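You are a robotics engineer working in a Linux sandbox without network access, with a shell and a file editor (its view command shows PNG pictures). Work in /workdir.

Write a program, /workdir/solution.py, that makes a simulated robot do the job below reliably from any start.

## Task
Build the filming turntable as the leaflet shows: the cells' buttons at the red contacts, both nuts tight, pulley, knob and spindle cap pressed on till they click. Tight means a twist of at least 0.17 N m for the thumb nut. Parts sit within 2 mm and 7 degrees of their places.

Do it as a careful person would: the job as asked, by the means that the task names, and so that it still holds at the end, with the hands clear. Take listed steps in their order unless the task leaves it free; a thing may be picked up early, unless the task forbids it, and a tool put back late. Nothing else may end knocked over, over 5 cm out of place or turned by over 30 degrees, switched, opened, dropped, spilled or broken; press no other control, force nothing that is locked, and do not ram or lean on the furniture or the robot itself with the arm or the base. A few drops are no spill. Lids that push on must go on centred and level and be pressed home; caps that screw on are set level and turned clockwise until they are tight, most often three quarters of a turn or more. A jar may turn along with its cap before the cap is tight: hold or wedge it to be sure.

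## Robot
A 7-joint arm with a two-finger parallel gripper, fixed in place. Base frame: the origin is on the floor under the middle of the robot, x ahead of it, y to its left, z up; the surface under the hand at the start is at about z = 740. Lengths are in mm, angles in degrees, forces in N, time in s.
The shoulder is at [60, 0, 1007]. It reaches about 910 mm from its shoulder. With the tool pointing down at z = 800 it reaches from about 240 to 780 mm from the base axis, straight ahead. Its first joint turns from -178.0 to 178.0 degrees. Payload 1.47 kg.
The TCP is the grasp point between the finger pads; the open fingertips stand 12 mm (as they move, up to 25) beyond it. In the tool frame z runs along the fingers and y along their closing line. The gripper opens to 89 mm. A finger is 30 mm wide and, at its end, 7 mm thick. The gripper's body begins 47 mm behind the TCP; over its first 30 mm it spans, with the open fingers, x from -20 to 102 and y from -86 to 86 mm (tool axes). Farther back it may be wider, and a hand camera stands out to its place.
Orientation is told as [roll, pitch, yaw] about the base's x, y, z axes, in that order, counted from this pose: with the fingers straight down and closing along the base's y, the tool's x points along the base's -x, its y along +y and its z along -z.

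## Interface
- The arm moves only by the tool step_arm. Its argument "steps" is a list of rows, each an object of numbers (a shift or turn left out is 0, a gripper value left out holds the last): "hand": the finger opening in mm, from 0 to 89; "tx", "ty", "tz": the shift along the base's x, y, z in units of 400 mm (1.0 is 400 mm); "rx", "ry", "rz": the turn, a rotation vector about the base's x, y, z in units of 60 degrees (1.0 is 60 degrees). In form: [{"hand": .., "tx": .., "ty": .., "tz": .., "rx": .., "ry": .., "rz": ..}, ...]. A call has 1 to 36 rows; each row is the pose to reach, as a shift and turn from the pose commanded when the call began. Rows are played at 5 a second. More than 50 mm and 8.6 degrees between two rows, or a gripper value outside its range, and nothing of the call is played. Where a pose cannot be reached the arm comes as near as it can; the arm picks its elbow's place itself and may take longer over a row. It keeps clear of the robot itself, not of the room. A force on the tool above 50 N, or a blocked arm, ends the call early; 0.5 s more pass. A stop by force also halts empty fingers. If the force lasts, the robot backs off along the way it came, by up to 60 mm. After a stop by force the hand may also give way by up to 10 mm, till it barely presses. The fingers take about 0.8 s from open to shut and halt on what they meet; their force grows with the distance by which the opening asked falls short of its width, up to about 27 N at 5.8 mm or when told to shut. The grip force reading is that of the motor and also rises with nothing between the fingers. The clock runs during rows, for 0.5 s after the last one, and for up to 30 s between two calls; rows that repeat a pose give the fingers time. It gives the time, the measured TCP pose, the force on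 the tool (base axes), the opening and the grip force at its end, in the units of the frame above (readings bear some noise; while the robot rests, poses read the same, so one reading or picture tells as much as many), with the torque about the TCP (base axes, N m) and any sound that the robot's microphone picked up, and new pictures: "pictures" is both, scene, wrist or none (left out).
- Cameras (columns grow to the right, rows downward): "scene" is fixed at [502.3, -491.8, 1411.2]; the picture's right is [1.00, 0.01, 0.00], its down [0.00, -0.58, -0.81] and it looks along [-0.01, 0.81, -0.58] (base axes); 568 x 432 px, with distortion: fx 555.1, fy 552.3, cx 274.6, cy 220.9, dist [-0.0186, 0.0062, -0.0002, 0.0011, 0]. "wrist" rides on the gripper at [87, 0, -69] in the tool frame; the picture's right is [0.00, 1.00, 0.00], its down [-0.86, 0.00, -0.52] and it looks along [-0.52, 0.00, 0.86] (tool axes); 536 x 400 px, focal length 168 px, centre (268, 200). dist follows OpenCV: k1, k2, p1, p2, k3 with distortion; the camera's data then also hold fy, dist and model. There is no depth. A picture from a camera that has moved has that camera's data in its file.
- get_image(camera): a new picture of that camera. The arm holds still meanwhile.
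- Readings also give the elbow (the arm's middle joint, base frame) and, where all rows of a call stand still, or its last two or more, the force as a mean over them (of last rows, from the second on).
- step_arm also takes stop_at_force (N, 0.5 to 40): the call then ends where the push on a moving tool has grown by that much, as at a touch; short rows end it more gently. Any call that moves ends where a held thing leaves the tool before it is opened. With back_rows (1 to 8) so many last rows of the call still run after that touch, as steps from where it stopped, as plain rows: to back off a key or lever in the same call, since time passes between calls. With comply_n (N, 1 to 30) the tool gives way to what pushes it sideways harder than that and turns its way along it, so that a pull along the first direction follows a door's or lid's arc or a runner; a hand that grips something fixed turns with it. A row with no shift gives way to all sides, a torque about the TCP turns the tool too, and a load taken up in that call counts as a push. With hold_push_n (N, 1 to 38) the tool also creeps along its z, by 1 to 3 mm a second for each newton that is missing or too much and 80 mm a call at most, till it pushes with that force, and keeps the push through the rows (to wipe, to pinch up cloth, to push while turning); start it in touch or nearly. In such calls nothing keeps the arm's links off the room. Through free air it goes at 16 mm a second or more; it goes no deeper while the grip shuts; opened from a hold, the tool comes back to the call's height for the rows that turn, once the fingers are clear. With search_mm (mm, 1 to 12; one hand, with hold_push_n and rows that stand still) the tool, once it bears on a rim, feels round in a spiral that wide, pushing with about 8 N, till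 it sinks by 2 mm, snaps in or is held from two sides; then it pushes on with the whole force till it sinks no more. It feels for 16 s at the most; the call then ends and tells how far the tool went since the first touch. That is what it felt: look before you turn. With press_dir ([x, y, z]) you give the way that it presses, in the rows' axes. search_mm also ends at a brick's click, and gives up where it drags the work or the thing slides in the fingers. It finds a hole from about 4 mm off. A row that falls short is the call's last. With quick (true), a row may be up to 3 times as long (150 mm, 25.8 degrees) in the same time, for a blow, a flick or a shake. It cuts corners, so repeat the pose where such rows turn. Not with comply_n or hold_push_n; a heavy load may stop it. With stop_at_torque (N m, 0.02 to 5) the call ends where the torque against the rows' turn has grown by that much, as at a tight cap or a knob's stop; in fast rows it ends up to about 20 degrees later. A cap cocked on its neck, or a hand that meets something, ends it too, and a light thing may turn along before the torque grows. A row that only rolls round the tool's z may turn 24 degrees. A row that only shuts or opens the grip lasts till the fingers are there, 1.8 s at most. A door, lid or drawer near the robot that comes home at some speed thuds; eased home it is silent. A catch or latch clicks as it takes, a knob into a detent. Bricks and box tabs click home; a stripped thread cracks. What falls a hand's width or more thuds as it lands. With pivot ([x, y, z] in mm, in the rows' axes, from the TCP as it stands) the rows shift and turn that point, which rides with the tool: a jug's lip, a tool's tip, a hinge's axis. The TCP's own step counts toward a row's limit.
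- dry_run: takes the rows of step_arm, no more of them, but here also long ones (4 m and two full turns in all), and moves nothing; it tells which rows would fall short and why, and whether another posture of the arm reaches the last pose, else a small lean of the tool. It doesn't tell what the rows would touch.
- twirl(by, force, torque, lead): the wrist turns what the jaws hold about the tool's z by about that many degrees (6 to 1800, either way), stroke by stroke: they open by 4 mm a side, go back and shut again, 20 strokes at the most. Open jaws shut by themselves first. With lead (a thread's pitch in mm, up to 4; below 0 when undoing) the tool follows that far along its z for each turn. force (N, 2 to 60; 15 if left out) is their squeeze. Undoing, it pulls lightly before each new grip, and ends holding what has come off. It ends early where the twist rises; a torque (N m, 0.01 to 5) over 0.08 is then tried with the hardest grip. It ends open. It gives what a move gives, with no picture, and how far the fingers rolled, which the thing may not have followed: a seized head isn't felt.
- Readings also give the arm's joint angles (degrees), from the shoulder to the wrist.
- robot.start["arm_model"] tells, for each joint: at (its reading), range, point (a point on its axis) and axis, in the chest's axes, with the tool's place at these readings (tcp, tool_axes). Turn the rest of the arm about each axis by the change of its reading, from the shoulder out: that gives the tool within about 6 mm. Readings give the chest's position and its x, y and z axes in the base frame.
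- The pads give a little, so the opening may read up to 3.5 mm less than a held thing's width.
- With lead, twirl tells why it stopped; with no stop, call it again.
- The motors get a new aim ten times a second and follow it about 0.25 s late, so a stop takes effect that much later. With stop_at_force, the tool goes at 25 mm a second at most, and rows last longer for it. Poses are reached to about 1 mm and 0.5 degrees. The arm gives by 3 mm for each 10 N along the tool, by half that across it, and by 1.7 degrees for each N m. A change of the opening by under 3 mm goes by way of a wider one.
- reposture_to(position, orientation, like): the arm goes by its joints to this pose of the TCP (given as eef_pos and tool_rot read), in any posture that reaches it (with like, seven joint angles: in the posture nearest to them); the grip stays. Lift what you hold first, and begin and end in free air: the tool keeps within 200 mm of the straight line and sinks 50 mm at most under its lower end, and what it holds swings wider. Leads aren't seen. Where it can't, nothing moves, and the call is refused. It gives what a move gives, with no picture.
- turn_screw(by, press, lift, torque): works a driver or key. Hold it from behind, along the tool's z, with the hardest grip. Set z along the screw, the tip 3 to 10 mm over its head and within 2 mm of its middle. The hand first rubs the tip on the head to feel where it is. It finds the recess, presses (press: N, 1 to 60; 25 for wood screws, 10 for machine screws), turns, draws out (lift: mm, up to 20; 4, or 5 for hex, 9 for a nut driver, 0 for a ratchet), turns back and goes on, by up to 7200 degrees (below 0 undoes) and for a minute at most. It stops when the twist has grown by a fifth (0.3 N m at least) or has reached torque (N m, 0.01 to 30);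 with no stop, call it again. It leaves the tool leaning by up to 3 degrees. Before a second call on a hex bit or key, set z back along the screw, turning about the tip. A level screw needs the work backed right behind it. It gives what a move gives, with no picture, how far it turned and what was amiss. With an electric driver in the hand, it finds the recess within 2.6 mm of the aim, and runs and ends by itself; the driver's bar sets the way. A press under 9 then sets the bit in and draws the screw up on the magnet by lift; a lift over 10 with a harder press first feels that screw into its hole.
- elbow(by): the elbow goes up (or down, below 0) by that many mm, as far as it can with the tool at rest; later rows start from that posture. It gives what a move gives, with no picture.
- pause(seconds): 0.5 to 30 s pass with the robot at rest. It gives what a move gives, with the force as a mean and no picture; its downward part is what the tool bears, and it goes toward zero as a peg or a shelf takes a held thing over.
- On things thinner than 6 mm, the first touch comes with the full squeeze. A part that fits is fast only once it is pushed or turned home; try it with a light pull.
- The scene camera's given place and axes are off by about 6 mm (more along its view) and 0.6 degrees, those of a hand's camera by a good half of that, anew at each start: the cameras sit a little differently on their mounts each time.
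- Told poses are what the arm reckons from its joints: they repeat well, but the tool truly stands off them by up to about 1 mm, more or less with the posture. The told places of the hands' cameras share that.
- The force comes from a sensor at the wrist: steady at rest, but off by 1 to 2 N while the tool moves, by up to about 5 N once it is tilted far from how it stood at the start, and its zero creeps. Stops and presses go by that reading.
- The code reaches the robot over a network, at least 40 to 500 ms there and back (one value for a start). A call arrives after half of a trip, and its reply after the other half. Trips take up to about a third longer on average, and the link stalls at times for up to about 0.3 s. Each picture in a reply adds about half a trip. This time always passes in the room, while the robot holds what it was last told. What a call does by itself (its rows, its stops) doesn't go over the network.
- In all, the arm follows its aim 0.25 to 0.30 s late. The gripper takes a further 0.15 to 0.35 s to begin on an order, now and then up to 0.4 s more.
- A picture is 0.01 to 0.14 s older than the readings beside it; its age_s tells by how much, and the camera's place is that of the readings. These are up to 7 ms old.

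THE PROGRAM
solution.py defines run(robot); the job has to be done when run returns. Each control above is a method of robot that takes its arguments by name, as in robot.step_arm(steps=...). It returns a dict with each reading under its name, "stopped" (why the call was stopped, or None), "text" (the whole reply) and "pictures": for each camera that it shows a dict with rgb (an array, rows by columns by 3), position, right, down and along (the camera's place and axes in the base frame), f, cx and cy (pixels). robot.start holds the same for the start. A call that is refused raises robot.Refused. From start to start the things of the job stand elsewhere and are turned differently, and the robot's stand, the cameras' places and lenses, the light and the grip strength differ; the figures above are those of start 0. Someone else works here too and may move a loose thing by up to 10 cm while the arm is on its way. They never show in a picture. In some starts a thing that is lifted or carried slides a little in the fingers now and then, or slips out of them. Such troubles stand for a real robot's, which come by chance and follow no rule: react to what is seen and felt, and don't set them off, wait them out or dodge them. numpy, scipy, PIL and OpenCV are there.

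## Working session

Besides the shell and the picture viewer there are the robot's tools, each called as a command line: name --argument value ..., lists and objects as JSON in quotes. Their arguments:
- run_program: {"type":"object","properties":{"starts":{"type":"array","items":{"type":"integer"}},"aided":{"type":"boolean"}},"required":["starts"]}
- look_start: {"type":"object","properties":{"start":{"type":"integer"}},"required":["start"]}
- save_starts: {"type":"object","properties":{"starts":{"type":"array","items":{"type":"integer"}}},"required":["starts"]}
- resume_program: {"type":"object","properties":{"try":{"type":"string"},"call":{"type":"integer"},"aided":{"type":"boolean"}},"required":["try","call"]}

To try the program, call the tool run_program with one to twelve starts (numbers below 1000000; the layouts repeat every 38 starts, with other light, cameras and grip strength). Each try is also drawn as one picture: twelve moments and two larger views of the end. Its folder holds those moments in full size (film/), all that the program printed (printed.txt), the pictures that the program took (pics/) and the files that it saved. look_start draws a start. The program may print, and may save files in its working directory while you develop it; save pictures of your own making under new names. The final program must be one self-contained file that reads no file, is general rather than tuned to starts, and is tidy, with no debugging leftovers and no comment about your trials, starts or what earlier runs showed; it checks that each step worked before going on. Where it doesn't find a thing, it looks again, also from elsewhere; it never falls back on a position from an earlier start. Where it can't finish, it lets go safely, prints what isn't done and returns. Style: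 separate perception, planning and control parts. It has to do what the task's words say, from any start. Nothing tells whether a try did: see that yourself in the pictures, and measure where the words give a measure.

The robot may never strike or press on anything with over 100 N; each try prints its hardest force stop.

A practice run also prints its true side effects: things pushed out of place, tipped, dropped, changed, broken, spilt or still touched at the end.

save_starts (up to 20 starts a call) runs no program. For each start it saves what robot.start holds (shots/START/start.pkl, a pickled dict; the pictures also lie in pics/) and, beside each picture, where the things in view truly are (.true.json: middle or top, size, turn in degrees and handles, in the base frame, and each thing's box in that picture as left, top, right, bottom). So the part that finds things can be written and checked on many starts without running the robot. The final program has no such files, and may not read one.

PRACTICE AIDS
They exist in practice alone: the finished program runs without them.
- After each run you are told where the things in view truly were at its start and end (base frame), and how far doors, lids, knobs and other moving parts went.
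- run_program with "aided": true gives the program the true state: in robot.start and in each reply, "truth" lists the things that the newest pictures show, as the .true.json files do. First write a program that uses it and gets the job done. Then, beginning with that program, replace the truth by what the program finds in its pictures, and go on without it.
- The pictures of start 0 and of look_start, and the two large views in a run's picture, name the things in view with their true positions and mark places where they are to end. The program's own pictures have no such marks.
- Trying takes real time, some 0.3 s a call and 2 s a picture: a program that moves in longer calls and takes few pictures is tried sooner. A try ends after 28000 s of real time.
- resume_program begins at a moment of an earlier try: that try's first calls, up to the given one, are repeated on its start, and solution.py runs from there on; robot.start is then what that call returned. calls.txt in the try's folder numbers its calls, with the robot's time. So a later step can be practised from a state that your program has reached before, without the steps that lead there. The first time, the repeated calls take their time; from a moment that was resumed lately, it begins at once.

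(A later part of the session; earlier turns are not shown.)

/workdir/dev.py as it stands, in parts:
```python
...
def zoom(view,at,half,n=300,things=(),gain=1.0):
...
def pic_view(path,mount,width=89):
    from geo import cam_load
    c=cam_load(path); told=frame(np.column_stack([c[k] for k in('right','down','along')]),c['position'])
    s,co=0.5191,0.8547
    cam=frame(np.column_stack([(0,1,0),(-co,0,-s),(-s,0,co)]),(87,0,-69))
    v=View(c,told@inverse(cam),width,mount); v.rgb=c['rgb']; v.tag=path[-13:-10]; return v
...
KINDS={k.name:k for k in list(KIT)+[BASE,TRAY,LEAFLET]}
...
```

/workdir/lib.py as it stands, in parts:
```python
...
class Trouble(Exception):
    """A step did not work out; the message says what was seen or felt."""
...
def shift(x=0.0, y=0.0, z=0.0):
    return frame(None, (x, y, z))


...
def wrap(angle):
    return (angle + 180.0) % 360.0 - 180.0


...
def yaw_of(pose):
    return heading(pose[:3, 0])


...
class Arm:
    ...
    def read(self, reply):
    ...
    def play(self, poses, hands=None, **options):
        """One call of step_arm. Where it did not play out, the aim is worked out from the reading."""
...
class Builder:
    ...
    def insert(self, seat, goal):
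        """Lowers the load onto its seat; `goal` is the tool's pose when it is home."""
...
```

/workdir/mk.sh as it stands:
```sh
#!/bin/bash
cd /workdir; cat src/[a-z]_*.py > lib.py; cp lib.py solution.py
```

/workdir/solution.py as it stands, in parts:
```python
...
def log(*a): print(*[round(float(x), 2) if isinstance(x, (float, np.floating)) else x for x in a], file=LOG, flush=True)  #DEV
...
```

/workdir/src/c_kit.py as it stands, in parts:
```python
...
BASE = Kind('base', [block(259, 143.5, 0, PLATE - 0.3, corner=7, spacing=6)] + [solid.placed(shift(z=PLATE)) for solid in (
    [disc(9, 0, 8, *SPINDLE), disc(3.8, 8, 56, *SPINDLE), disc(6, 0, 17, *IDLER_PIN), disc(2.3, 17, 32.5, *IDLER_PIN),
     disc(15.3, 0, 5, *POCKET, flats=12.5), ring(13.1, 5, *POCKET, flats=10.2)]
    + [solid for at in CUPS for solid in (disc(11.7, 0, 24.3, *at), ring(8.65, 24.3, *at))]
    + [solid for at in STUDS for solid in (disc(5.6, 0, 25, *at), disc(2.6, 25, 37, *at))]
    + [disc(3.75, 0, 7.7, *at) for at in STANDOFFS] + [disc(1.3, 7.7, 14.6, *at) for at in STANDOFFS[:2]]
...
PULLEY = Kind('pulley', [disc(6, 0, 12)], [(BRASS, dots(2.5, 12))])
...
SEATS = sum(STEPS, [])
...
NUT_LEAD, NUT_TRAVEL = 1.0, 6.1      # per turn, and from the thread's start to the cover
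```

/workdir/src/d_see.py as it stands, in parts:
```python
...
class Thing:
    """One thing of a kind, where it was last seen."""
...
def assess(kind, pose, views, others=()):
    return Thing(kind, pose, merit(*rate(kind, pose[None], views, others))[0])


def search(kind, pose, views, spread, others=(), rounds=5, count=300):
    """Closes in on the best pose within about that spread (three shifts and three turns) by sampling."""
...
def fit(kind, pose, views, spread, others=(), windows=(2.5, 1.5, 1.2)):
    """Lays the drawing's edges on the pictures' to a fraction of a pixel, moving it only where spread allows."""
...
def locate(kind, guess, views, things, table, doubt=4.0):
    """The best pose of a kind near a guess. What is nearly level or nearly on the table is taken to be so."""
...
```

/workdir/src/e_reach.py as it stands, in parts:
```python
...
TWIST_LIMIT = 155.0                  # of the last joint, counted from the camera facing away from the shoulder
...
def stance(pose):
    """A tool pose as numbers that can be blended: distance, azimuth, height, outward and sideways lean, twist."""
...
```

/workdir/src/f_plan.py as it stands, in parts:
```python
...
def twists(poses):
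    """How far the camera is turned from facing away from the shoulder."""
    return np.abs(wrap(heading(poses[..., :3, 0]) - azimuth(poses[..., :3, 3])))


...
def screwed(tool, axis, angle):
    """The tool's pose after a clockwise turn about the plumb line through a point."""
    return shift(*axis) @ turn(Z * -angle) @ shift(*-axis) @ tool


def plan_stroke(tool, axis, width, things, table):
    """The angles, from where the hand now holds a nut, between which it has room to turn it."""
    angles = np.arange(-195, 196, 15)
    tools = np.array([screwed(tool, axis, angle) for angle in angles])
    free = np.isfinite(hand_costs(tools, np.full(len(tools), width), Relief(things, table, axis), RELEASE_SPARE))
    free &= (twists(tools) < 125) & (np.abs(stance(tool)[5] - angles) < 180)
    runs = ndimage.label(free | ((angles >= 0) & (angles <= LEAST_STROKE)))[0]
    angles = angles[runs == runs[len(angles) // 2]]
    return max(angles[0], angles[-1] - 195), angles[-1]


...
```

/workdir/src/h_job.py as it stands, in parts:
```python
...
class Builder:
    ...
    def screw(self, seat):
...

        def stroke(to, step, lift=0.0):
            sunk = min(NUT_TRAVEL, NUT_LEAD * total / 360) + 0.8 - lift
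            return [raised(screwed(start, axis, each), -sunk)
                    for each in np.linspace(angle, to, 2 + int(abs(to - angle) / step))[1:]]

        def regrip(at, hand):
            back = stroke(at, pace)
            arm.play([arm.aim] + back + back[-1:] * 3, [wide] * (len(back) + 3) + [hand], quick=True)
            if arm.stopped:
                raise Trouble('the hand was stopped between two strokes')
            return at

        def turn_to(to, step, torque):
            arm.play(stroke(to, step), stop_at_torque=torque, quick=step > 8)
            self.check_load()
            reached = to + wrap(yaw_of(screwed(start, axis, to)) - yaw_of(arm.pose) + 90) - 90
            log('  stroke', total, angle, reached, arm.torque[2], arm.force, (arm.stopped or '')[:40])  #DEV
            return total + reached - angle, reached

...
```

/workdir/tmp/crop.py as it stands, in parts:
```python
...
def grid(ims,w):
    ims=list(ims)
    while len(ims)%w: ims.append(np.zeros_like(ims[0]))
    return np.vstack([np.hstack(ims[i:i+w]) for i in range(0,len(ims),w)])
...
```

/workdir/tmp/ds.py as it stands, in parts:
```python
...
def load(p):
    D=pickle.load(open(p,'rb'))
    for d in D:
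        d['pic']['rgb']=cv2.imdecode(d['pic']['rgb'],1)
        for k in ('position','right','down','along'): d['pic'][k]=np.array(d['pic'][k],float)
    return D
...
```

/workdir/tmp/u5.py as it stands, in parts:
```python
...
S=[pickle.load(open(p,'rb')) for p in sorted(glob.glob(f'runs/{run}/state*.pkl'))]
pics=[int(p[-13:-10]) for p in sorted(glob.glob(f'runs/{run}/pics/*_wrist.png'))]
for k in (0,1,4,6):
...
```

```bash
cd /workdir && python - <<'E'
def sub(path, old, new, count=1):
    s=open(path).read(); assert old in s, (path, old[:60]); open(path,'w').write(s.replace(old,new,count))
f='src/f_plan.py'; h='src/h_job.py'
sub(f,"    free &= (twists(tools) < 125) & (np.abs(stance(tool)[5] - angles) < 180)\n","    free &= np.abs(stance(tool)[5] - angles) < TWIST_LIMIT - 10\n")
sub(f,"angles = np.arange(-195, 196, 15)","angles = np.arange(-165, 166, 15)")
sub(f,"angles[-1] - 195)","angles[-1] - 165)")
sub(h,'''            arm.play([arm.aim] + back + back[-1:] * 3, [wide] * (len(back) + 3) + [hand], quick=True)
            if arm.stopped:
                raise Trouble('the hand was stopped between two strokes')
            return at
''','''            arm.play([arm.aim] + back + back[-1:] * 3, [wide] * (len(back) + 3) + [hand], quick=True)
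            return reading(at)
''')
sub(h,'''        def stroke(to, step, lift=0.0):
            sunk = min(NUT_TRAVEL, NUT_LEAD * total / 360) + 0.8 - lift
''','''        def reading(near):
            return near + wrap(yaw_of(screwed(start, axis, near)) - yaw_of(arm.pose))

        def stroke(to, step):
            sunk = min(NUT_TRAVEL, NUT_LEAD * total / 360) + 0.8
''')
sub(h,"reached = to + wrap(yaw_of(screwed(start, axis, to)) - yaw_of(arm.pose) + 90) - 90","reached = reading((angle + to) / 2)")
E
./mk.sh; python -c "import lib"; rm -f log.txt
```

```text
(no output)
```

run_program --starts '[24,9]' --aided true

```text
start 24: the program ran to its end; ended at 1132 s after 372 calls; force stops 0; side effects: none; picture: runs/016_start24/film.png
truly, at the start (base frame, mm): turntable base middle [496.0, 327.0, 773.0], turned -48.0 degrees; small motor middle [425.0, 229.0, 752.0], turned -107.0 degrees; idler wheel middle [139.0, 486.0, 747.0], turned 162.0 degrees; thrust bearing middle [237.0, 315.0, 744.0], turned 63.0 degrees; drive wheel middle [222.0, 412.0, 748.0], turned -97.0 degrees; steel ball middle [447.0, 151.0, 748.0], turned -142.0 degrees; steel ball middle [496.0, 24.0, 748.0], turned -127.0 degrees; steel ball middle [378.0, 119.0, 748.0], turned 48.0 degrees; steel ball middle [684.0, -26.0, 748.0], turned -142.0 degrees; cell cover middle [712.0, 162.0, 759.0], turned -44.0 degrees; control board middle [453.0, 67.0, 759.0], turned -61.0 degrees; turntable platter middle [317.0, 498.0, 747.0], turned -44.0 degrees; walnut riser middle [193.0, 539.0, 757.0], turned -37.0 degrees; drive pulley middle [385.0, 195.0, 746.0], turned 150.0 degrees; teal cell middle [606.0, 114.0, 757.0], turned -44.0 degrees; teal cell middle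 [666.0, 55.0, 757.0], turned -44.0 degrees
truly, at the end (base frame, mm): turntable base middle [496.0, 326.0, 773.0], turned -48.0 degrees; small motor middle [502.0, 319.0, 762.0], turned 132.0 degrees; idler wheel middle [489.0, 334.0, 774.0], turned 54.0 degrees; steel ball middle [457.0, 311.0, 776.0], turned -69.0 degrees; cell cover middle [572.0, 294.0, 777.0], turned -48.0 degrees; control board middle [521.0, 242.0, 769.0], turned -48.0 degrees; turntable platter middle [460.0, 366.0, 791.0], turned -63.0 degrees; walnut riser middle [461.0, 366.0, 806.0], turned -69.0 degrees; drive pulley middle [502.0, 319.0, 773.0], turned 73.0 degrees; teal cell middle [560.0, 284.0, 764.0], turned -48.0 degrees; thumb nut middle [542.0, 327.0, 785.0], turned -124.0 degrees; thumb nut middle [600.0, 261.0, 785.0], turned 94.0 degrees; speed knob middle [521.0, 242.0, 779.0], turned -134.0 degrees; turntable leaflet middle [639.0, 465.0, 873.0], turned -43.0 degrees; parts rest middle [664.0, 114.0, 748.0], turned -44.0 degrees
The turntable is built.

start 9: the program ran to its end; ended at 349 s after 104 calls; force stops 0; side effects: none; picture: runs/016_start9/film.png
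truly, at the start (base frame, mm): turntable base middle [537.0, 485.0, 773.0], turned -48.0 degrees; small motor middle [444.0, 302.0, 752.0], turned -49.0 degrees; idler wheel middle [487.0, 255.0, 747.0], turned 86.0 degrees; thrust bearing middle [389.0, 359.0, 744.0], turned 150.0 degrees; drive wheel middle [267.0, 502.0, 748.0], turned -108.0 degrees; steel ball middle [782.0, 206.0, 756.0], turned -124.0 degrees; steel ball middle [744.0, 92.0, 748.0], turned 30.0 degrees; steel ball middle [719.0, 433.0, 748.0], turned 175.0 degrees; steel ball middle [580.0, 283.0, 748.0], turned -147.0 degrees; cell cover middle [781.0, 300.0, 759.0], turned -44.0 degrees; control board middle [832.0, 241.0, 759.0], turned 52.0 degrees; turntable platter middle [392.0, 749.0, 747.0], turned 145.0 degrees; walnut riser middle [328.0, 585.0, 757.0], turned 73.0 degrees; drive pulley middle [455.0, 378.0, 746.0], turned -161.0 degrees; teal cell middle [675.0, 251.0, 757.0], turned -44.0 degrees; teal cell middle [736.0, 193.0, 757.0], turned -44.0 degrees
truly, at the end (base frame, mm): turntable base middle [537.0, 485.0, 773.0], turned -48.0 degrees; small motor middle [444.0, 302.0, 752.0], turned -49.0 degrees; idler wheel middle [487.0, 255.0, 747.0], turned 86.0 degrees; thrust bearing middle [389.0, 359.0, 744.0], turned 150.0 degrees; drive wheel middle [267.0, 502.0, 748.0], turned -108.0 degrees; steel ball middle [782.0, 206.0, 756.0], turned -124.0 degrees; steel ball middle [744.0, 92.0, 748.0], turned 30.0 degrees; steel ball middle [719.0, 433.0, 748.0], turned 175.0 degrees; steel ball middle [580.0, 283.0, 748.0], turned -147.0 degrees; cell cover middle [780.0, 300.0, 759.0], turned -44.0 degrees; control board middle [832.0, 241.0, 759.0], turned 52.0 degrees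; turntable platter middle [392.0, 749.0, 747.0], turned 145.0 degrees; walnut riser middle [328.0, 585.0, 757.0], turned 73.0 degrees; drive pulley middle [455.0, 378.0, 746.0], turned -161.0 degrees; teal cell middle [602.0, 444.0, 763.0], turned -48.0 degrees; teal cell middle [624.0, 464.0, 763.0], turned -48.0 degrees
Trying again: the riser cannot be taken where it lies
Trying again: the drive wheel cannot be taken where it lies
Trying again: the control board cannot be taken where it lies
Trying again: the motor cannot be taken where it lies
Trying again: the ball cannot be taken where it lies
Trying again: the riser cannot be taken where it lies
Stopped, as the attempts are used up. Not fitted: cover, thumb nut, thumb nut, thrust bearing, control board, motor, knob, pulley, drive wheel, idler wheel, ball, ball, ball, ball, platter, spindle cap, riser
```

```bash
cd /workdir && ls -l --time-style=full-iso runs/016_start*/{solution.py,state00.pkl,log.txt} | awk '{print $7,$9}'; cat > tmp/lg.sh <<'E'
#!/bin/bash
# compact log
grep -v "^     " /workdir/runs/$1/log.txt | grep -v "found .* \[\]$" | sed -e 's/np.float64//g; s/array//g; s/  */ /g' | cut -c1-${2:-170}
E
chmod +x tmp/lg.sh; tmp/lg.sh 016_start24 | grep -v "^ seen\|^ found\|^ base"
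```

```text
13:19:03.116168913 runs/016_start24/log.txt
12:51:42.672869919 runs/016_start24/solution.py
12:53:38.914812843 runs/016_start24/state00.pkl
12:59:02.937359796 runs/016_start9/log.txt
12:51:42.259993896 runs/016_start9/solution.py
12:53:39.476237338 runs/016_start9/state00.pkl
table 740.1 base [495.33 326.02 740.1 ] -48.11 0.69 mount [0.14 3.07 3.82] [(0.65), (0.69), (0.74), (0.65), (0.61)]
 fixtures [('leaflet', ([573.96, 395.5 , 740.1 ]), (0.86)), ('tray', ([663.33, 112.72, 740.1 ]), (0.65))]
== cell 69.2
 plan 2.62 [556.81 11.73 779.15 -0. 0. -55.53] [603.61 30.23 785.15 -0. 0. -78.34] [ 0. 0. 31.04] 18
 last look 0.85 0.77
 TRUTH teal cell [-0.01 1.2 -0.12] yaw 0 tilt 11
 gripped [0.34 0.42 0.55] width 18.0 18
 slide 0.0 0 0.73 still [0.73] best -0.25 0 0.74
 TRUTH teal cell [0.07 0.58 0.08] yaw 0 tilt 10
 shows base [0.6 0.76] [0.14 1.07 0. ]
 depth [-0.05 0.75 5.8 ] []
 depth [0.3 0.7 0.1] ['snap']
 examined [-0.04 -0.09 -0.1 ] 0.3 score 0.8 nominal 0.79
 TRUTH teal cell [-0.57 1.23 -0.12] yaw 0 tilt 11
== cell 142.5
 plan 3.58 [607.54 5.16 779.15 0. 0. -48.64] [574.82 29.63 785.15 0. 0. -77.79] [ 0. 0. 31.04] 18
 last look 0.85 0.75
 TRUTH teal cell [ 0.33 0.99 -0.12] yaw 0 tilt 11
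 gripped [-0.55 1.12 -0.34] width 18.0 18
 slide 0.0 0 0.76 still [0.76] best -0.25 0 0.77
 TRUTH teal cell [ -0.31 29.39 -27.86] yaw 0 tilt 11
 TRUTH teal cell [-0.22 -0.29 0.19] yaw 0 tilt 10
 shows base [0.48 0.77] [1.42 2.83 0. ]
 depth [-0.02 1.14 6.1 ] []
 depth [-0.35 0.77 0.9 ] ['snap']
 examined [-0.27 0.54 1.44] -0.2 score 0.78 nominal 0.81
 TRUTH teal cell [-0.46 30.43 -0.12] yaw 0 tilt 12
 TRUTH teal cell [-0.27 0.7 0.88] yaw 0 tilt 7
== cover 183.3
 plan 1.21 [670.96 13.93 774.26 -0. 0. -58.45] [589.17 29.94 792.26 -0. 0. -78.05] [ 0. 0. 17.16] 54
 last look 0.95 0.94
 TRUTH cell cover [-0.19 -0.75 -0.1 ] yaw -180 tilt 0
 gripped [-0.63 0.82 0.54] width 53.9 54
 slide 0.0 0 0.9 still [0.9] best 0.25 0 0.9
 TRUTH cell cover [-0.41 0.24 0.2 ] yaw -180 tilt 0
 shows base [0.58 0.67] [-0.03 0.82 0. ]
 depth [0.37 1.28 0.1 ] []
 examined [0.27 0.72 0.31] 0.1 score 0.92 nominal 0.93
 TRUTH cell cover [ 0.04 1.76 -0.1 ] yaw 0 tilt 0
== thumb nut 222.0
 plan 0.55 [457.78 21.93 766.73 0. 0. -6.93] [599.8 25.8 805.73 0. 0. 31.02] [ 0. 0. 26.63] 25
 last look 0.93 0.85
 gripped [-1.07 -0.09 0.07] width 24.9 25
 slide -1.0 0 0.66 still [0.51] best -0.75 6 0.69
 shows base [0.65 0.9 ] [-0.19 -0.14 0. ]
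 depth [0.03 0.84 6.3 ] []
 strokes 0 165 20.0
 stroke 0.0 0.0 165.0 0.03 [-2.8 -1.1 0.5] 
 stroke 165.0 0.0 165.6 0.02 [-4.3 -2.4 1.3] 
 stroke 330.6 -0.1 165.3 0.03 [-4.2 -2.2 1.4] 
 stroke 496.0 0.1 165.5 0.03 [-3.5 -2.2 0.1] 
 stroke 661.4 0.2 165.4 0.03 [-3.8 -1.3 -0.1] 
 stroke 826.6 0.1 165.3 0.02 [-4.6 -2.5 1.5] 
 stroke 991.8 0.1 165.3 0.03 [-3.8 -2.4 0.1] 
 stroke 1157.0 -0.1 165.3 0.02 [-4.1 -2. 0.8] 
 stroke 1322.4 -0.2 165.3 0.02 [-3.6 -1.7 0.1] 
 stroke 1487.9 -0.2 165.4 0.01 [-4.5 -2.7 1.3] 
 stroke 1653.5 0.2 165.6 0.03 [-4.2 -2.4 1.5] 
 stroke 1818.9 -0.2 165.5 0.04 [-4.4 -2.5 1.2] 
 stroke 1984.6 -0.1 165.5 0.04 [-3. -2.1 -0.1] 
 stroke 2150.2 -0.1 165.1 -0.01 [-1.3 2.7 0. ] 
 stroke 2315.4 -0.3 17.8 -0.01 [-0.4 1.9 -0.1] stopped in row 3: the torque grew by the
 stroke 2333.5 17.9 35.4 -0.05 [-1.4 -2. 5.8] stopped in row 13: the torque grew by th
 stroke 2351.0 35.1 39.1 -0.11 [-1.5 -0.7 5.9] stopped in row 4: the torque grew by the
 examined [0.19 0.09 0.08] -0.0 score 0.57 nominal 0.59
== thumb nut 371.2
 move aside control board
 plan 5.66 [390.03 8.64 774.45 30.78 11.09 -69.77] [360.12 271.95 740.1 ] [-4. -0. 30.25] 17
 last look 0.81 0.77
 TRUTH control board [0.13 0.52 0.57] yaw 0 tilt 32
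 gripped [-0.03 0.15 0.04] width 17.1 17
 slide -0.75 0 0.73 still [0.66] best -1.0 0 0.73
 TRUTH control board [-0.71 0.42 0.67] yaw 0 tilt 2
 plan 0.51 [418.63 11.56 766.73 0. 0. 3.44] [581.55 34.16 805.73 0. 0. 37.73] [ 0. 0. 26.63] 25
 last look 0.94 0.87
 gripped [-0.01 0.19 -0.43] width 24.9 25
 slide 0.0 0 0.62 still [0.62] best 0.25 3 0.66
 shows base [0.68 0.94] [0.03 0.25 0. ]
 depth [ 0.42 -0.06 6. ] []
 strokes 0 165 20.0
 stroke 0.0 0.0 164.8 0.02 [ 1.6 3. -1.9] 
 stroke 164.8 0.0 165.0 0.03 [-1.1 1.1 -0.1] 
 stroke 329.8 -0.2 165.1 0.01 [ 1.3 3.7 -0.4] 
 stroke 495.1 -0.2 165.1 0.0 [1. 2.3 0.1] 
 stroke 660.4 -0.5 165.3 0.03 [ 1.7 4. -0.3] 
 stroke 826.2 0.0 165.0 0.03 [-2.1 3.2 0.1] 
 stroke 991.2 -0.4 165.3 0.02 [1.2 4.2 0.1] 
 stroke 1156.9 -0.1 165.3 0.03 [0.7 3.6 0.2] 
 stroke 1322.3 -0.3 164.8 0.01 [-0.2 -2.1 0.2] 
 stroke 1487.4 -0.5 164.9 0.02 [ 0.8 3.5 -0.1] 
 stroke 1652.8 -0.4 164.9 0.02 [ 0.7 4.9 -0.3] 
 stroke 1818.1 -0.3 164.9 0.04 [ 0.8 3.5 -0.3] 
 stroke 1983.3 -0.1 165.0 0.01 [ 0.6 -2.8 0. ] 
 stroke 2148.4 -0.4 116.6 0.03 [-0.6 0. -0.4] stopped in row 8: the torque grew by the
 stroke 2265.4 113.2 127.5 -0.05 [ 0.3 1.3 -0.1] stopped in row 11: the torque grew by th
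 stroke 2279.7 113.1 122.5 -0.07 [ 0.7 2.3 -0.2] stopped in row 8: the torque grew by the
 examined [ 0.37 -0.15 -1.29] 0.0 score 0.77 nominal 0.76
== thrust bearing 562.4
 resync 1.8
 plan 2.17 [360.66 60.69 766. -0. 0. -0.69] [541.89 42.38 784. -0. 0. -0.55] [ 0. 0. 25.9] 28
 last look 0.84 0.8
 TRUTH thrust bearing [ 0.33 0.44 -0.6 ] yaw 63 tilt 0
 gripped [-1.04 0.68 -0.01] width 28.1 28
 slide 0.0 6 0.66 still [0.46] best 0.25 6 0.66
 TRUTH thrust bearing [ 0.41 0.68 -0.01] yaw 63 tilt 0
 shows base [0.77 0.93] [-0.08 -0.2 0. ]
 depth [-0.38 0.05 0.83] []
 examined [-0.48 0.07 -0.3 ] -0.0 score 0.8 nominal 0.74
 TRUTH thrust bearing [-0.8 0.29 -0.6 ] yaw 94 tilt 0
== control board 600.7
 plan 3.41 [404.34 42.22 772.15 -0. -0. 2.94] [519.9 27.59 790.15 -0. 0. -75.73] [ 0. 0. 32.05] 17
 last look 0.83 0.7
 TRUTH control board [ 0.57 -0.1 -0.1 ] yaw 0 tilt 0
 gripped [-0.77 0.47 0.45] width 16.8 17
 slide 0.0 0 0.69 still [0.69] best 0.5 -3 0.71
 TRUTH control board [ 0.56 -0.16 -0.4 ] yaw 0 tilt 1
 shows base [0.6 0.83] [-0.53 -0.21 0. ]
 depth [-0.63 0.93 0.1 ] []
 examined [ 0.23 0.33 -0.33] 0.4 score 0.8 nominal 0.77
 TRUTH control board [ 0.19 0.51 -0.1 ] yaw 0 tilt 0
== motor 639.1
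 plan 4.79 [423.52 31.3 772.26 0. 0. 42.21] [543.73 36.74 782.26 0. 0. -84.81] [ 9. -0. 32.16] 24.8
 last look 0.6 0.63
 TRUTH small motor [ 0.49 -0.24 -0.6 ] yaw 180 tilt 0
 gripped [-0.92 0.28 -0.19] width 24.9 24.8
 slide 0.0 0 0.35 still [0.35] best 1.25 -6 0.41
 TRUTH small motor [-0.21 0.38 -0.44] yaw -180 tilt 0
 shows base [0.71 0.91] [-0.19 0.4 0. ]
 depth [-0.55 0.69 0.23] []
 examined [-0.53 0.15 0.17] 1.3 score 0.73 nominal 0.67
 TRUTH small motor [-1.16 1.12 -0.6 ] yaw -180 tilt 0
== knob 678.9
 plan 1.27 [325.6 36.91 765.74 0. 0. -6.91] [519.66 27.59 796.74 0. 0. -0.72] [ 0. 0. 25.64] 22
 last look 0.93 0.82
 gripped [-0.46 1.04 -0.34] width 22.0 22
 slide 0.0 9 0.83 still [0.67] best -1.25 6 0.85
 shows base [0.74 0.87] [-0.04 0.12 0. ]
 depth [-0.65 0.68 0.63] []
 depth [-0.58 0.75 0.13] []
 depth [-0.09 2.05 1.03] ['snap']
 resync 1.84
 examined [0.02 0.72 0.51] -0.0 score 0.84 nominal 0.81
== pulley 722.2
 plan 3.61 [369.39 30.46 767.77 0. 0. -0.46] [543.44 36.73 794.77 0. 0. -84.92] [ 9. 0. 27.67] 12
 last look 0.51 0.82
 TRUTH drive pulley [-1.21 3.22 -0.1 ] yaw 150 tilt 0
 gripped [0.01 0.51 0.06] width 11.6 12
 slide 0.5 0 0.79 still [0.72] best 2.5 -21 0.81
 TRUTH drive pulley [-0.49 0.12 0.21] yaw 151 tilt 0
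 shows base [0.71 0.91] [0.12 0.08 0. ]
 depth [ 0.16 0.25 -0.43] ['snap']
 depth [ 0.16 0.25 -0.43] ['snap']
 examined [-0.02 -0.54 1.71] -0.0 score 0.85 nominal 0.82
 TRUTH drive pulley [-0.35 0.28 -0.1 ] yaw 121 tilt 0
== drive wheel 761.5
 plan 1.4 [442.23 68.62 774.11 0. 0. 6.38] [541.78 42.38 801.11 0. 0. -0.49] [ 0. 0. 34.01] 24
 last look 0.93 0.91
 TRUTH drive wheel [ 0.76 0.2 -0.6 ] yaw -97 tilt 0
 gripped [-0.24 0.09 -0.01] width 23.5 24
 slide 0.0 0 0.8 still [0.8] best 0.5 0 0.8
 TRUTH drive wheel [0.22 0.98 0.3 ] yaw -97 tilt 0
 shows base [0.7 0.92] [0.14 0.17 0. ]
 depth [-0.19 0.28 -0.2 ] []
 examined [-0.28 0.47 -0.39] -0.0 score 0.85 nominal 0.83
 TRUTH drive wheel [ 0.02 1.1 -0.6 ] yaw -82 tilt 0
== idler wheel 801.5
 plan 3.93 [496.34 80.76 767.68 0. 0. -5.76] [544.78 37.42 794.68 -0. 0. -70.49] [-5. 0. 27.58] 28
 last look 0.86 0.82
 TRUTH idler wheel [ 0.44 0.88 -0.1 ] yaw 162 tilt 0
 gripped [ 0.13 -0.42 0.22] width 28.1 28
 slide 0.0 0 0.7 still [0.7] best 0.5 3 0.74
 TRUTH idler wheel [ 0.49 0.66 -0.6 ] yaw 162 tilt 0
 shows base [0.58 0.91] [-0.25 0.03 0. ]
 depth [-0.03 0.45 0.2 ] []
 examined [ 0.6 -0.06 -0.63] -0.0 score 0.61 nominal 0.6
 TRUTH idler wheel [ 0.03 0.56 -0.1 ] yaw 102 tilt 0
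 TRUTH drive wheel [-42.48 1.06 0.9 ] yaw -82 tilt 0
== ball 842.9
 plan 1.2 [436.37 3.08 769.27 0. 0. -3.08] [582.39 46.17 801.27 0. 0. -64.32] [ 0. 0. 29.17] 16
 last look 0.79 0.72
 TRUTH steel ball [ 0.33 0.61 -0.1 ] yaw -127 tilt 0
 gripped [-0.13 0.12 0.13] width 15.9 16
 slide -1.0 0 0.78 still [0.7] best -1.0 0 0.78
 TRUTH steel ball [ 0.37 -0.17 0.1 ] yaw -127 tilt 0
 shows base [0.7 0.93] [-0.33 -0.23 0. ]
 depth [0. 0.25 3.9 ] []
 examined [ 0.13 -0.09 0.64] 0.0 score 0.6 nominal 0.55
 TRUTH steel ball [-0.12 0.99 -0.1 ] yaw -96 tilt 2
== ball 883.7
 plan 1.18 [414.69 21.31 769.27 0. 0. -6.31] [581.8 38.51 801.27 0. 0. -56.68] [ 0. 0. 29.17] 16
 last look 0.76 0.65
 TRUTH steel ball [ 0.69 0.31 -0.1 ] yaw -142 tilt 0
 gripped [-0.46 0.16 -0.17] width 15.9 16
 slide 0.0 0 0.23 still [0.23] best -0.75 0 0.26
 TRUTH steel ball [0.56 0.01 0.2 ] yaw -142 tilt 1
 shows base [0.64 0.86] [ 0.41 -0.08 0. ]
 depth [-0.02 0.41 4. ] []
 examined [-0.08 -0.11 0.19] -0.0 score 0.41 nominal 0.36
 TRUTH steel ball [ 0.02 0.99 -0.1 ] yaw -124 tilt 7
== ball 923.8
 plan 0.92 [338.52 20.46 769.27 0. 0. -5.46] [504.96 46.84 801.27 0. 0. -4.97] [ 0. 0. 29.17] 16
 last look 0.74 0.65
 TRUTH steel ball [ 0.98 0.79 -0.1 ] yaw 48 tilt 0
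 gripped [-0.65 -0.21 -0.18] width 15.9 16
 slide 0.0 0 0.56 still [0.56] best 0.25 0 0.57
 TRUTH steel ball [0.63 0.4 0.2 ] yaw 48 tilt 0
 shows base [0.71 0.91] [ 0.1 -0.37 0. ]
 depth [0.43 0.4 3.7 ] []
 examined [ 1.39 -0.51 3.7 ] 0.0 score 0.61 nominal 0.52
 TRUTH steel ball [ 0.01 1.09 -0.1 ] yaw 127 tilt 6
== ball 962.2
 plan 1.02 [624.62 -2.38 769.27 0. 0. -27.62] [504.17 38.01 801.27 -0. -0. 3.99] [ 0. 0. 29.17] 16
 last look 0.72 0.7
 TRUTH steel ball [-0.03 -0.02 -0.1 ] yaw -142 tilt 0
 gripped [-0.18 0.48 -0.27] width 15.9 16
 slide -0.75 0 0.74 still [0.68] best -0.75 0 0.74
 TRUTH steel ball [ 0.66 -0.42 -0.2 ] yaw -142 tilt 1
 shows base [0.74 0.93] [ 0.05 -0.19 0. ]
 depth [0.59 0.11 4.25] []
 examined [ 0.58 0.59 -0.54] -0.0 score 0.61 nominal 0.57
 TRUTH steel ball [-0.58 0.56 -0.1 ] yaw -21 tilt 3
== platter 1002.9
 not there [316.63 497.55 740.1 ]
 plan 1.4 [478.88 66.64 770.55 -0. 0. -6.64] [541.53 42.4 814.05 -0. 0. -0.47] [ 0. 0. 30.45] 34
 last look 0.83 0.85
 TRUTH turntable platter [ 0.18 0.57 -0.6 ] yaw -45 tilt 0
 gripped [-0. 0.25 0.25] width 32.8 34
 slide 0.0 0 0.87 still [0.87] best 0.25 0 0.88
 TRUTH turntable platter [-0.21 0.22 -0.1 ] yaw -45 tilt 0
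 shows base [0.68 0.81] [0.41 1.1 0. ]
 depth [-0.18 0.06 0.8 ] []
 examined [-0.55 0.58 -2.34] 0.0 score 0.83 nominal 0.81
 TRUTH turntable platter [-1.08 0.46 -0.1 ] yaw -15 tilt 0
== spindle cap 1047.5
 plan 1.32 [402.74 53.12 767.77 -0. -0. 6.88] [541.71 42.34 826.77 -0. 0. -0.39] [ 0. 0. 27.67] 18
 last look 0.84 0.73
 gripped [ 0.26 -0.34 -0.27] width 18.0 18
 slide 0.0 0 0.52 still [0.52] best -2.0 15 0.69
 shows base [0.61 0.86] [0.45 0.16 0. ]
 depth [-0.1 0.16 1.9 ] []
 depth [-0.23 -0.13 0.7 ] ['snap']
 examined [-0.47 -0.12 0.24] -0.0 score 0.63 nominal 0.61
== riser 1085.1
 plan 0.01 [554.68 76.17 769.76 0. 0. -1.17] [542.13 42.36 818.26 0. 0. -0.52] [ 0. 0. 29.66] 54
 last look 0.9 0.88
 TRUTH walnut riser [ 0.34 0.37 -0.1 ] yaw -37 tilt 0
 gripped [-0.47 -0.19 0.54] width 53.9 54
 slide 0.0 0 0.86 still [0.86] best -0.5 0 0.86
 TRUTH walnut riser [ 0.24 0.69 -0.2 ] yaw -37 tilt 0
 shows base [0.63 0.85] [-0.31 0.33 0. ]
 depth [0.54 0.35 0.4 ] []
 examined [ 0.28 0.19 -0.52] 0.0 score 0.65 nominal 0.65
 TRUTH walnut riser [-0.19 1.09 0.4 ] yaw -21 tilt 0
```

```bash
cd /workdir && tmp/lg.sh 016_start24 | awk '/== pulley/,/gripped/'; tmp/lg.sh 016_start9 | head -75; ls -l --time-style=full-iso runs/016_start24/state*.pkl | awk '{printf "%s ", substr($7,1,8)}'
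```

```text
== pulley 722.2
 seen pulley [386.2 191.77 740.1 ] [ 2.37 -2.12 0. ] 0.31 0
 plan 3.61 [369.39 30.46 767.77 0. 0. -0.46] [543.44 36.73 794.77 0. 0. -84.92] [ 9. 0. 27.67] 12
 last look 0.51 0.82
 TRUTH drive pulley [-1.21 3.22 -0.1 ] yaw 150 tilt 0
 gripped [0.01 0.51 0.06] width 11.6 12
table 739.9 base [537.72 483.6 739.9 ] -47.9 0.68 mount [ 2.61 -1. 2.31] [(0.64), (0.68), (0.72), (0.62), (0.62)]
 fixtures [('leaflet', ([660.81, 535.23, 739.9 ]), (0.83)), ('tray', ([733.08, 249.92, 739.9 ]), (0.6))]
 found platter 0 [(([391.89, 748.62, 739.9 ]), (0.74), 0)]
 found riser 0 [(([327.8 , 584.02, 739.9 ]), (0.89), 0)]
 found drive wheel 0 [(([267. , 501.63, 739.9 ]), (0.89), 0)]
 found cover 0 [(([780.33, 299.12, 756.9 ]), (0.92), 0)]
 found cell 0 [(([734.95, 192.05, 747.9 ]), (0.74), 0), (([674.44, 250.65, 747.9 ]), (0.73), 0)]
 found control board 0 [(([831.45, 240.42, 747.9 ]), (0.58), 0)]
 found idler wheel 0 [(([486.03, 254.23, 739.9 ]), (0.83), 0)]
 found knob 0 [(([515.9 , 299.13, 739.9 ]), (0.85), 0)]
 found thumb nut 0 [(([568.8 , 214.15, 739.9 ]), (0.86), 0), (([598.4 , 151.89, 739.9 ]), (0.85), 0)]
 found thrust bearing 0 [(([388.75, 358.87, 739.9 ]), (0.79), 0)]
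 found spindle cap 0 [(([356.96, 433.33, 739.9 ]), (0.75), 0)]
 found pulley 0 [(([455.21, 377.08, 739.9 ]), (0.77), 0)]
 found motor 0 [(([443.45, 301.67, 739.9 ]), (0.55), 0)]
 found ball 0 [(([781.89, 205.08, 747.9 ]), (0.63), 0), (([742.51, 90.62, 739.9 ]), (0.6), 0), (([579.95, 282.46, 739.9 ]), (0.57), 0), (([719.53, 432.39, 739.9 ]), (0.42
== cell 67.4
 seen cell [675.29 249.87 747.9 ] [ 0.85 -0.78 0. ] 0.7 0
 seen cell [735.51 191.54 747.9 ] [ 0.56 -0.51 0. ] 0.77 0
 plan 3.02 [702.14 15.83 778.94 -0. 0. -59.14] [727.4 39.31 784.89 4. 0.2 -87.2 ] [ 0. 0. 31.04] 18
 last look 0.81 0.75
 TRUTH teal cell [-0.65 1.45 0.08] yaw -1 tilt 11
 gripped [ 0.04 -0.18 -0.05] width 18.1 18
 slide 0.0 0 0.75 still [0.75] best -0.5 0 0.76
 TRUTH teal cell [-1.54 0.04 -0.18] yaw 0 tilt 5
 shows base [0.67 0.58] [-0.74 1.07 0. ]
 base [0.02 0.07 0.04] 0.04 [0.71 0.68 0.28]
 depth [-0.25 0.83 5.85] []
 depth [-0.18 0.9 0.15] ['snap']
 base [-0.17 0.32 0.12] -0.04 [0.65 0.74]
 examined [-0.24 0.59 0.78] -0.3 score 0.78 nominal 0.82
 TRUTH teal cell [-0.48 0.65 0.08] yaw 0 tilt 5
== cell 138.6
 seen cell [675.15 249.78 747.9 ] [-0.14 -0.09 0. ] 0.75 0
 plan 3.72 [663.93 22.1 778.94 -0. 0. -65.85] [699.81 39.23 784.94 -0. 0. -87.12] [ 0. 0. 31.04] 18
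 last look 0.79 0.76
 TRUTH teal cell [-0.92 0.98 0.08] yaw 0 tilt 11
 gripped [-0.19 0.11 0.66] width 18.1 18
 slide 0.0 0 0.76 still [0.76] best -0.75 0 0.79
 TRUTH teal cell [-1.26 0.63 0.48] yaw 0 tilt 8
 TRUTH teal cell [ -0.66 29.69 -28.52] yaw 0 tilt 5
 shows base [0.68 0.44] [0.36 0.55 0. ]
 base [0.03 0.07 0.12] 0.04 [0.61 0.74 0.23]
 depth [0.51 0.37 5.9 ] []
 depth [ 0.3 0.43 -0.2 ] ['snap']
 base [ 0.27 -0.1 0.11] -0.02 [0.52 0.73]
 examined [-0.45 0.49 0.99] -0.9 score 0.8 nominal 0.81
 TRUTH teal cell [-1.35 0.67 0.08] yaw 0 tilt 8
 TRUTH teal cell [-1.43 30.4 0.08] yaw 0 tilt 11
== cover 179.2
 seen control board [831.67 239.96 747.9 ] [ 0.22 -0.47 0. ] 0.74 0
 seen ball [782.28 204.83 747.9 ] [ 0.39 -0.26 0. ] 0.58 0
 seen cover [780.95 299.44 756.9 ] [0.62 0.32 0. ] 0.95 0
 draw {12: (13.7), 20: (13.3), 28: (13.3), 36: (13.3), 44: (13.0), 52: (6.2), 60: (6.2), 68: (7.2)}
 move aside riser
 seen drive wheel [266.75 502.11 739.9 ] [-0.25 0.48 0. ] 0.85 0
 seen riser [328.81 583.84 739.9 ] [ 1.01 -0.18 0. ] 0.88 0
!! trouble the riser cannot be taken where it lies
 shows base [0.71 0.96] [ 0. -0.31 0. ]
 seen control board [831.67 240.12 747.9 ] [-0. 0.16 0. ] 0.74 0
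 seen ball [782.19 204.89 747.9 ] [-0.09 0.06 0. ] 0.63 0
 seen cover [780.79 299.65 756.9 ] [-0.16 0.21 0. ] 0.95 0
 draw {12: (13.7), 20: (13.3), 28: (13.3), 36: (13.3), 44: (13.0), 52: (6.2), 60: (6.2), 68: (7.2)}
 move aside drive wheel
 seen drive wheel [267.02 501.16 739.9 ] [ 0.27 -0.95 0. ] 0.91 0
!! trouble the drive wheel cannot be taken where it lies
 shows base [0.71 0.96] [ 0.04 -0.64 0. ]
 seen control board [831.81 239.76 747.9 ] [ 0.14 -0.36 0. ] 0.74 0
 seen ball [782.14 204.62 747.9 ] [-0.05 -0.27 0. ] 0.59 0
 seen cover [780.89 299.41 756.9 ] [ 0.09 -0.24 0. ] 0.95 0
 draw {12: (13.7), 20: (13.3), 28: (13.3), 36: (13.3), 44: (13.0), 52: (6.2), 60: (6.2), 68: (7.2)}
 move aside control board
 seen ball [782.26 205.21 747.9 ] [0.12 0.59 0. ] 0.68 0
 seen cover [781.01 299.74 756.9 ] [0.13 0.33 0. ] 0.93 0
 seen control board [832.03 240.39 747.9 ] [0.22 0.63 0. ] 0.77 0
12:53:38 12:54:45 12:55:37 12:56:20 13:00:37 13:05:44 13:06:43 13:07:34 13:08:25 13:09:34 13:10:27 13:11:28 13:12:24 13:13:14 13:14:04 13:14:51 13:15:40 13:16:48 13:17:52 
```

View /workdir/runs/016_start9/film.png

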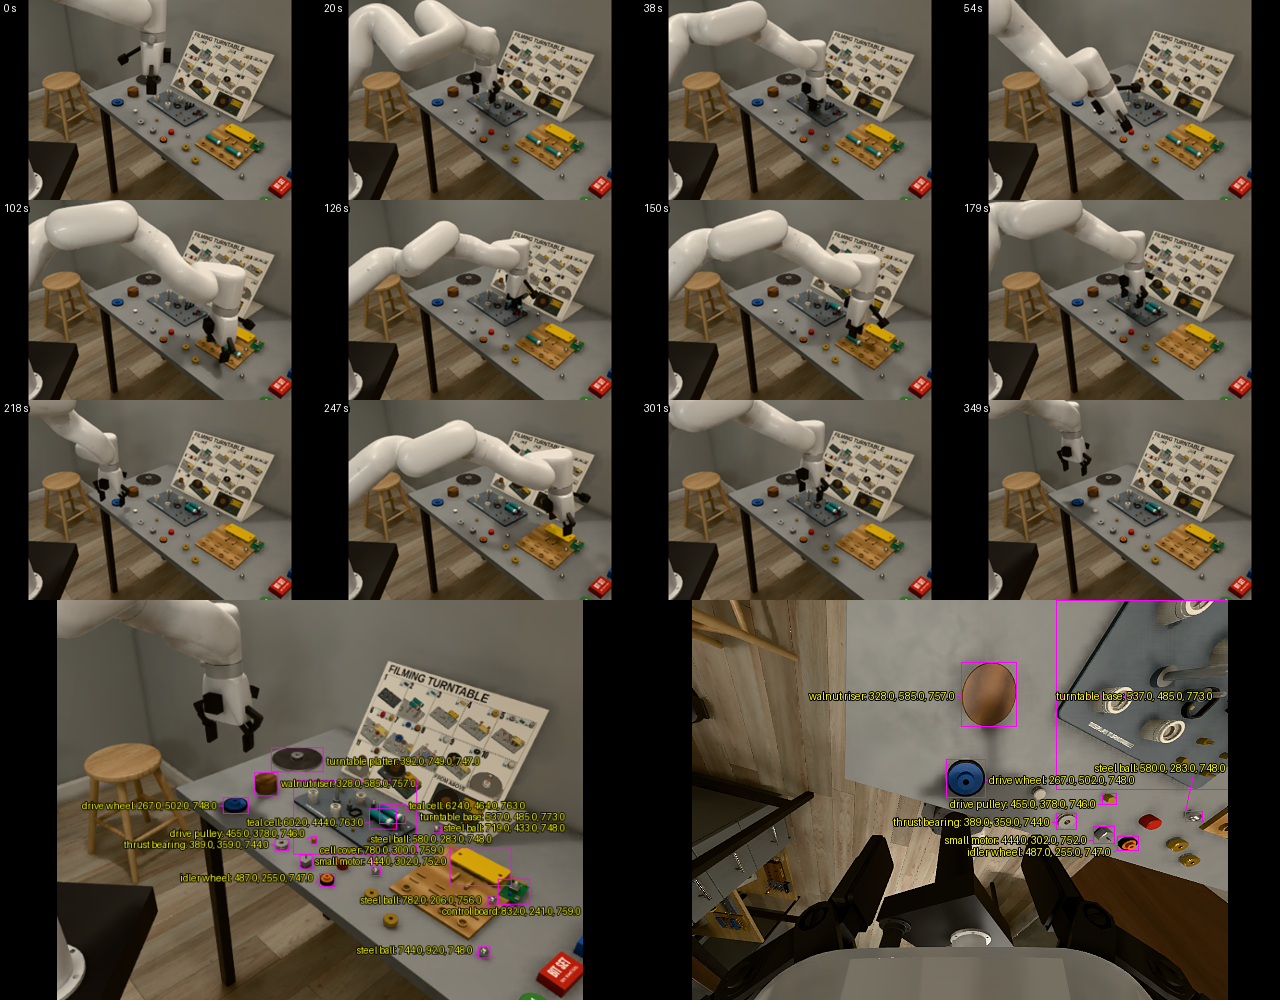

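```bash
cd /workdir && cat >> dev.py <<'E'
def state(run,k):
    st=pickle.load(open(f'runs/{run}/state{k:02d}.pkl','rb'))
    base=Thing(BASE,st['base']); fx=[Thing(KINDS[n],p,s) for n,p,s in st['fixtures']]; loose=[Thing(KINDS[n],p,s) for n,p,s in st['loose']]
    fitted=[Thing(SEATS[i].kind,st['base']@SEATS[i].pose) for i in st['filled']]
    return st,[base]+fx+fitted+loose,loose
def pics_between(run,t0,t1):
    out=[]
    for p in sorted(glob.glob(f'runs/{run}/pics/*_wrist.json')):
        j=json.load(open(p)); out.append((int(p[-14:-11]),j.get('time')))
    return out
E
cat runs/016_start24/pics/003_wrist.json | tr -d ' \n' | cut -c1-500; echo; grep -c . runs/016_start24/calls.txt; awk '$2>720 && $2<740' runs/016_start24/calls.txt; ls runs/016_start24/pics | grep png | tr '\n' ' ' | sed 's/_wrist.png//g'; python -c "
import numpy as np,cv2
print(np.float32(739.9)<=np.float64(739.9), cv2.dilate(np.full((3,3),-np.inf,np.float32),np.uint8([[0,1,0],[1,1,1],[0,1,0]]))[0,0])"
```

```text
372
227 722.2 s step_arm
228 725.4 s step_arm
229 727.6 s step_arm
230 730.7 s step_arm
231 732.9 s step_arm
232 736.3 s step_arm
233 737.9 s step_arm
000_scene.png 000 002 004 006 007 009 010 015 017 018 019 021 022 024 025 026 028 029 031 032 036 039 047 048 050 051 052 056 059 066 067 069 070 071 075 077 083 085 086 087 088 092 094 140 141 142 143 144 146 147 150 152 158 159 160 164 166 206 207 208 210 211 214 216 222 223 224 225 226 229 231 237 238 239 240 241 244 246 252 253 254 255 256 259 262 269 270 271 272 273 277 279 284 285 286 287 288 292 294 299 300 301 302 303 306 309 314 315 316 317 318 321 324 329 330 331 332 333 336 338 344 345 346 347 348 351 353 359 360 361 362 363 366 368 373 374 375 376 378 379 380 383 385 390 391 392 393 394 397 400 406 407 408 409 410 413 415 421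 422 False -3.4028235e+38cat: runs/016_start24/pics/003_wrist.json: No such file or directory
```

```bash
cd /workdir && export OMP_NUM_THREADS=1 OPENBLAS_NUM_THREADS=1; cat > tmp/u6.py <<'E'
import sys; sys.path.insert(0,'.')
from dev import *
run='016_start24'; st,things,loose=state(run,9)
t=[x for x in loose if x.kind is PULLEY][0]; print(t.position,t.score)
V=[pic_view(f'runs/{run}/pics/{n:03d}_wrist.png',st['mount']) for n in (271,272)]
rest=[x for x in things if x is not t]
s=locate(PULLEY,t.pose,V,rest,st['table'],6.0); print(s.position,s.score)
g=shift(385,195,st['table']); f=fit(PULLEY,g,V,(2,2,0,0,0,0)); print(f[:3,3],assess(PULLEY,f,V).score, assess(PULLEY,t.pose,V).score)
p=search(PULLEY,t.pose,V,(6,6,4,0,0,0),[],4,288); print(p[:3,3],assess(PULLEY,p,V).score)
ims=[zoom(v,(385,195,746),25,300,[x]) for v in V for x in (s,Thing(PULLEY,f))]
cv2.imwrite('tmp/o.png',grid(ims,4))
E
python tmp/u6.py
```

```text
[383.82 193.89 740.1 ] 0.8410247354292077
[386.2  191.77 740.1 ] 0.30776520937473156
[384.6  194.14 740.1 ] 0.43656032919594423 0.39039153325689696
[386.13 191.72 732.27] 0.5562744563466918
```

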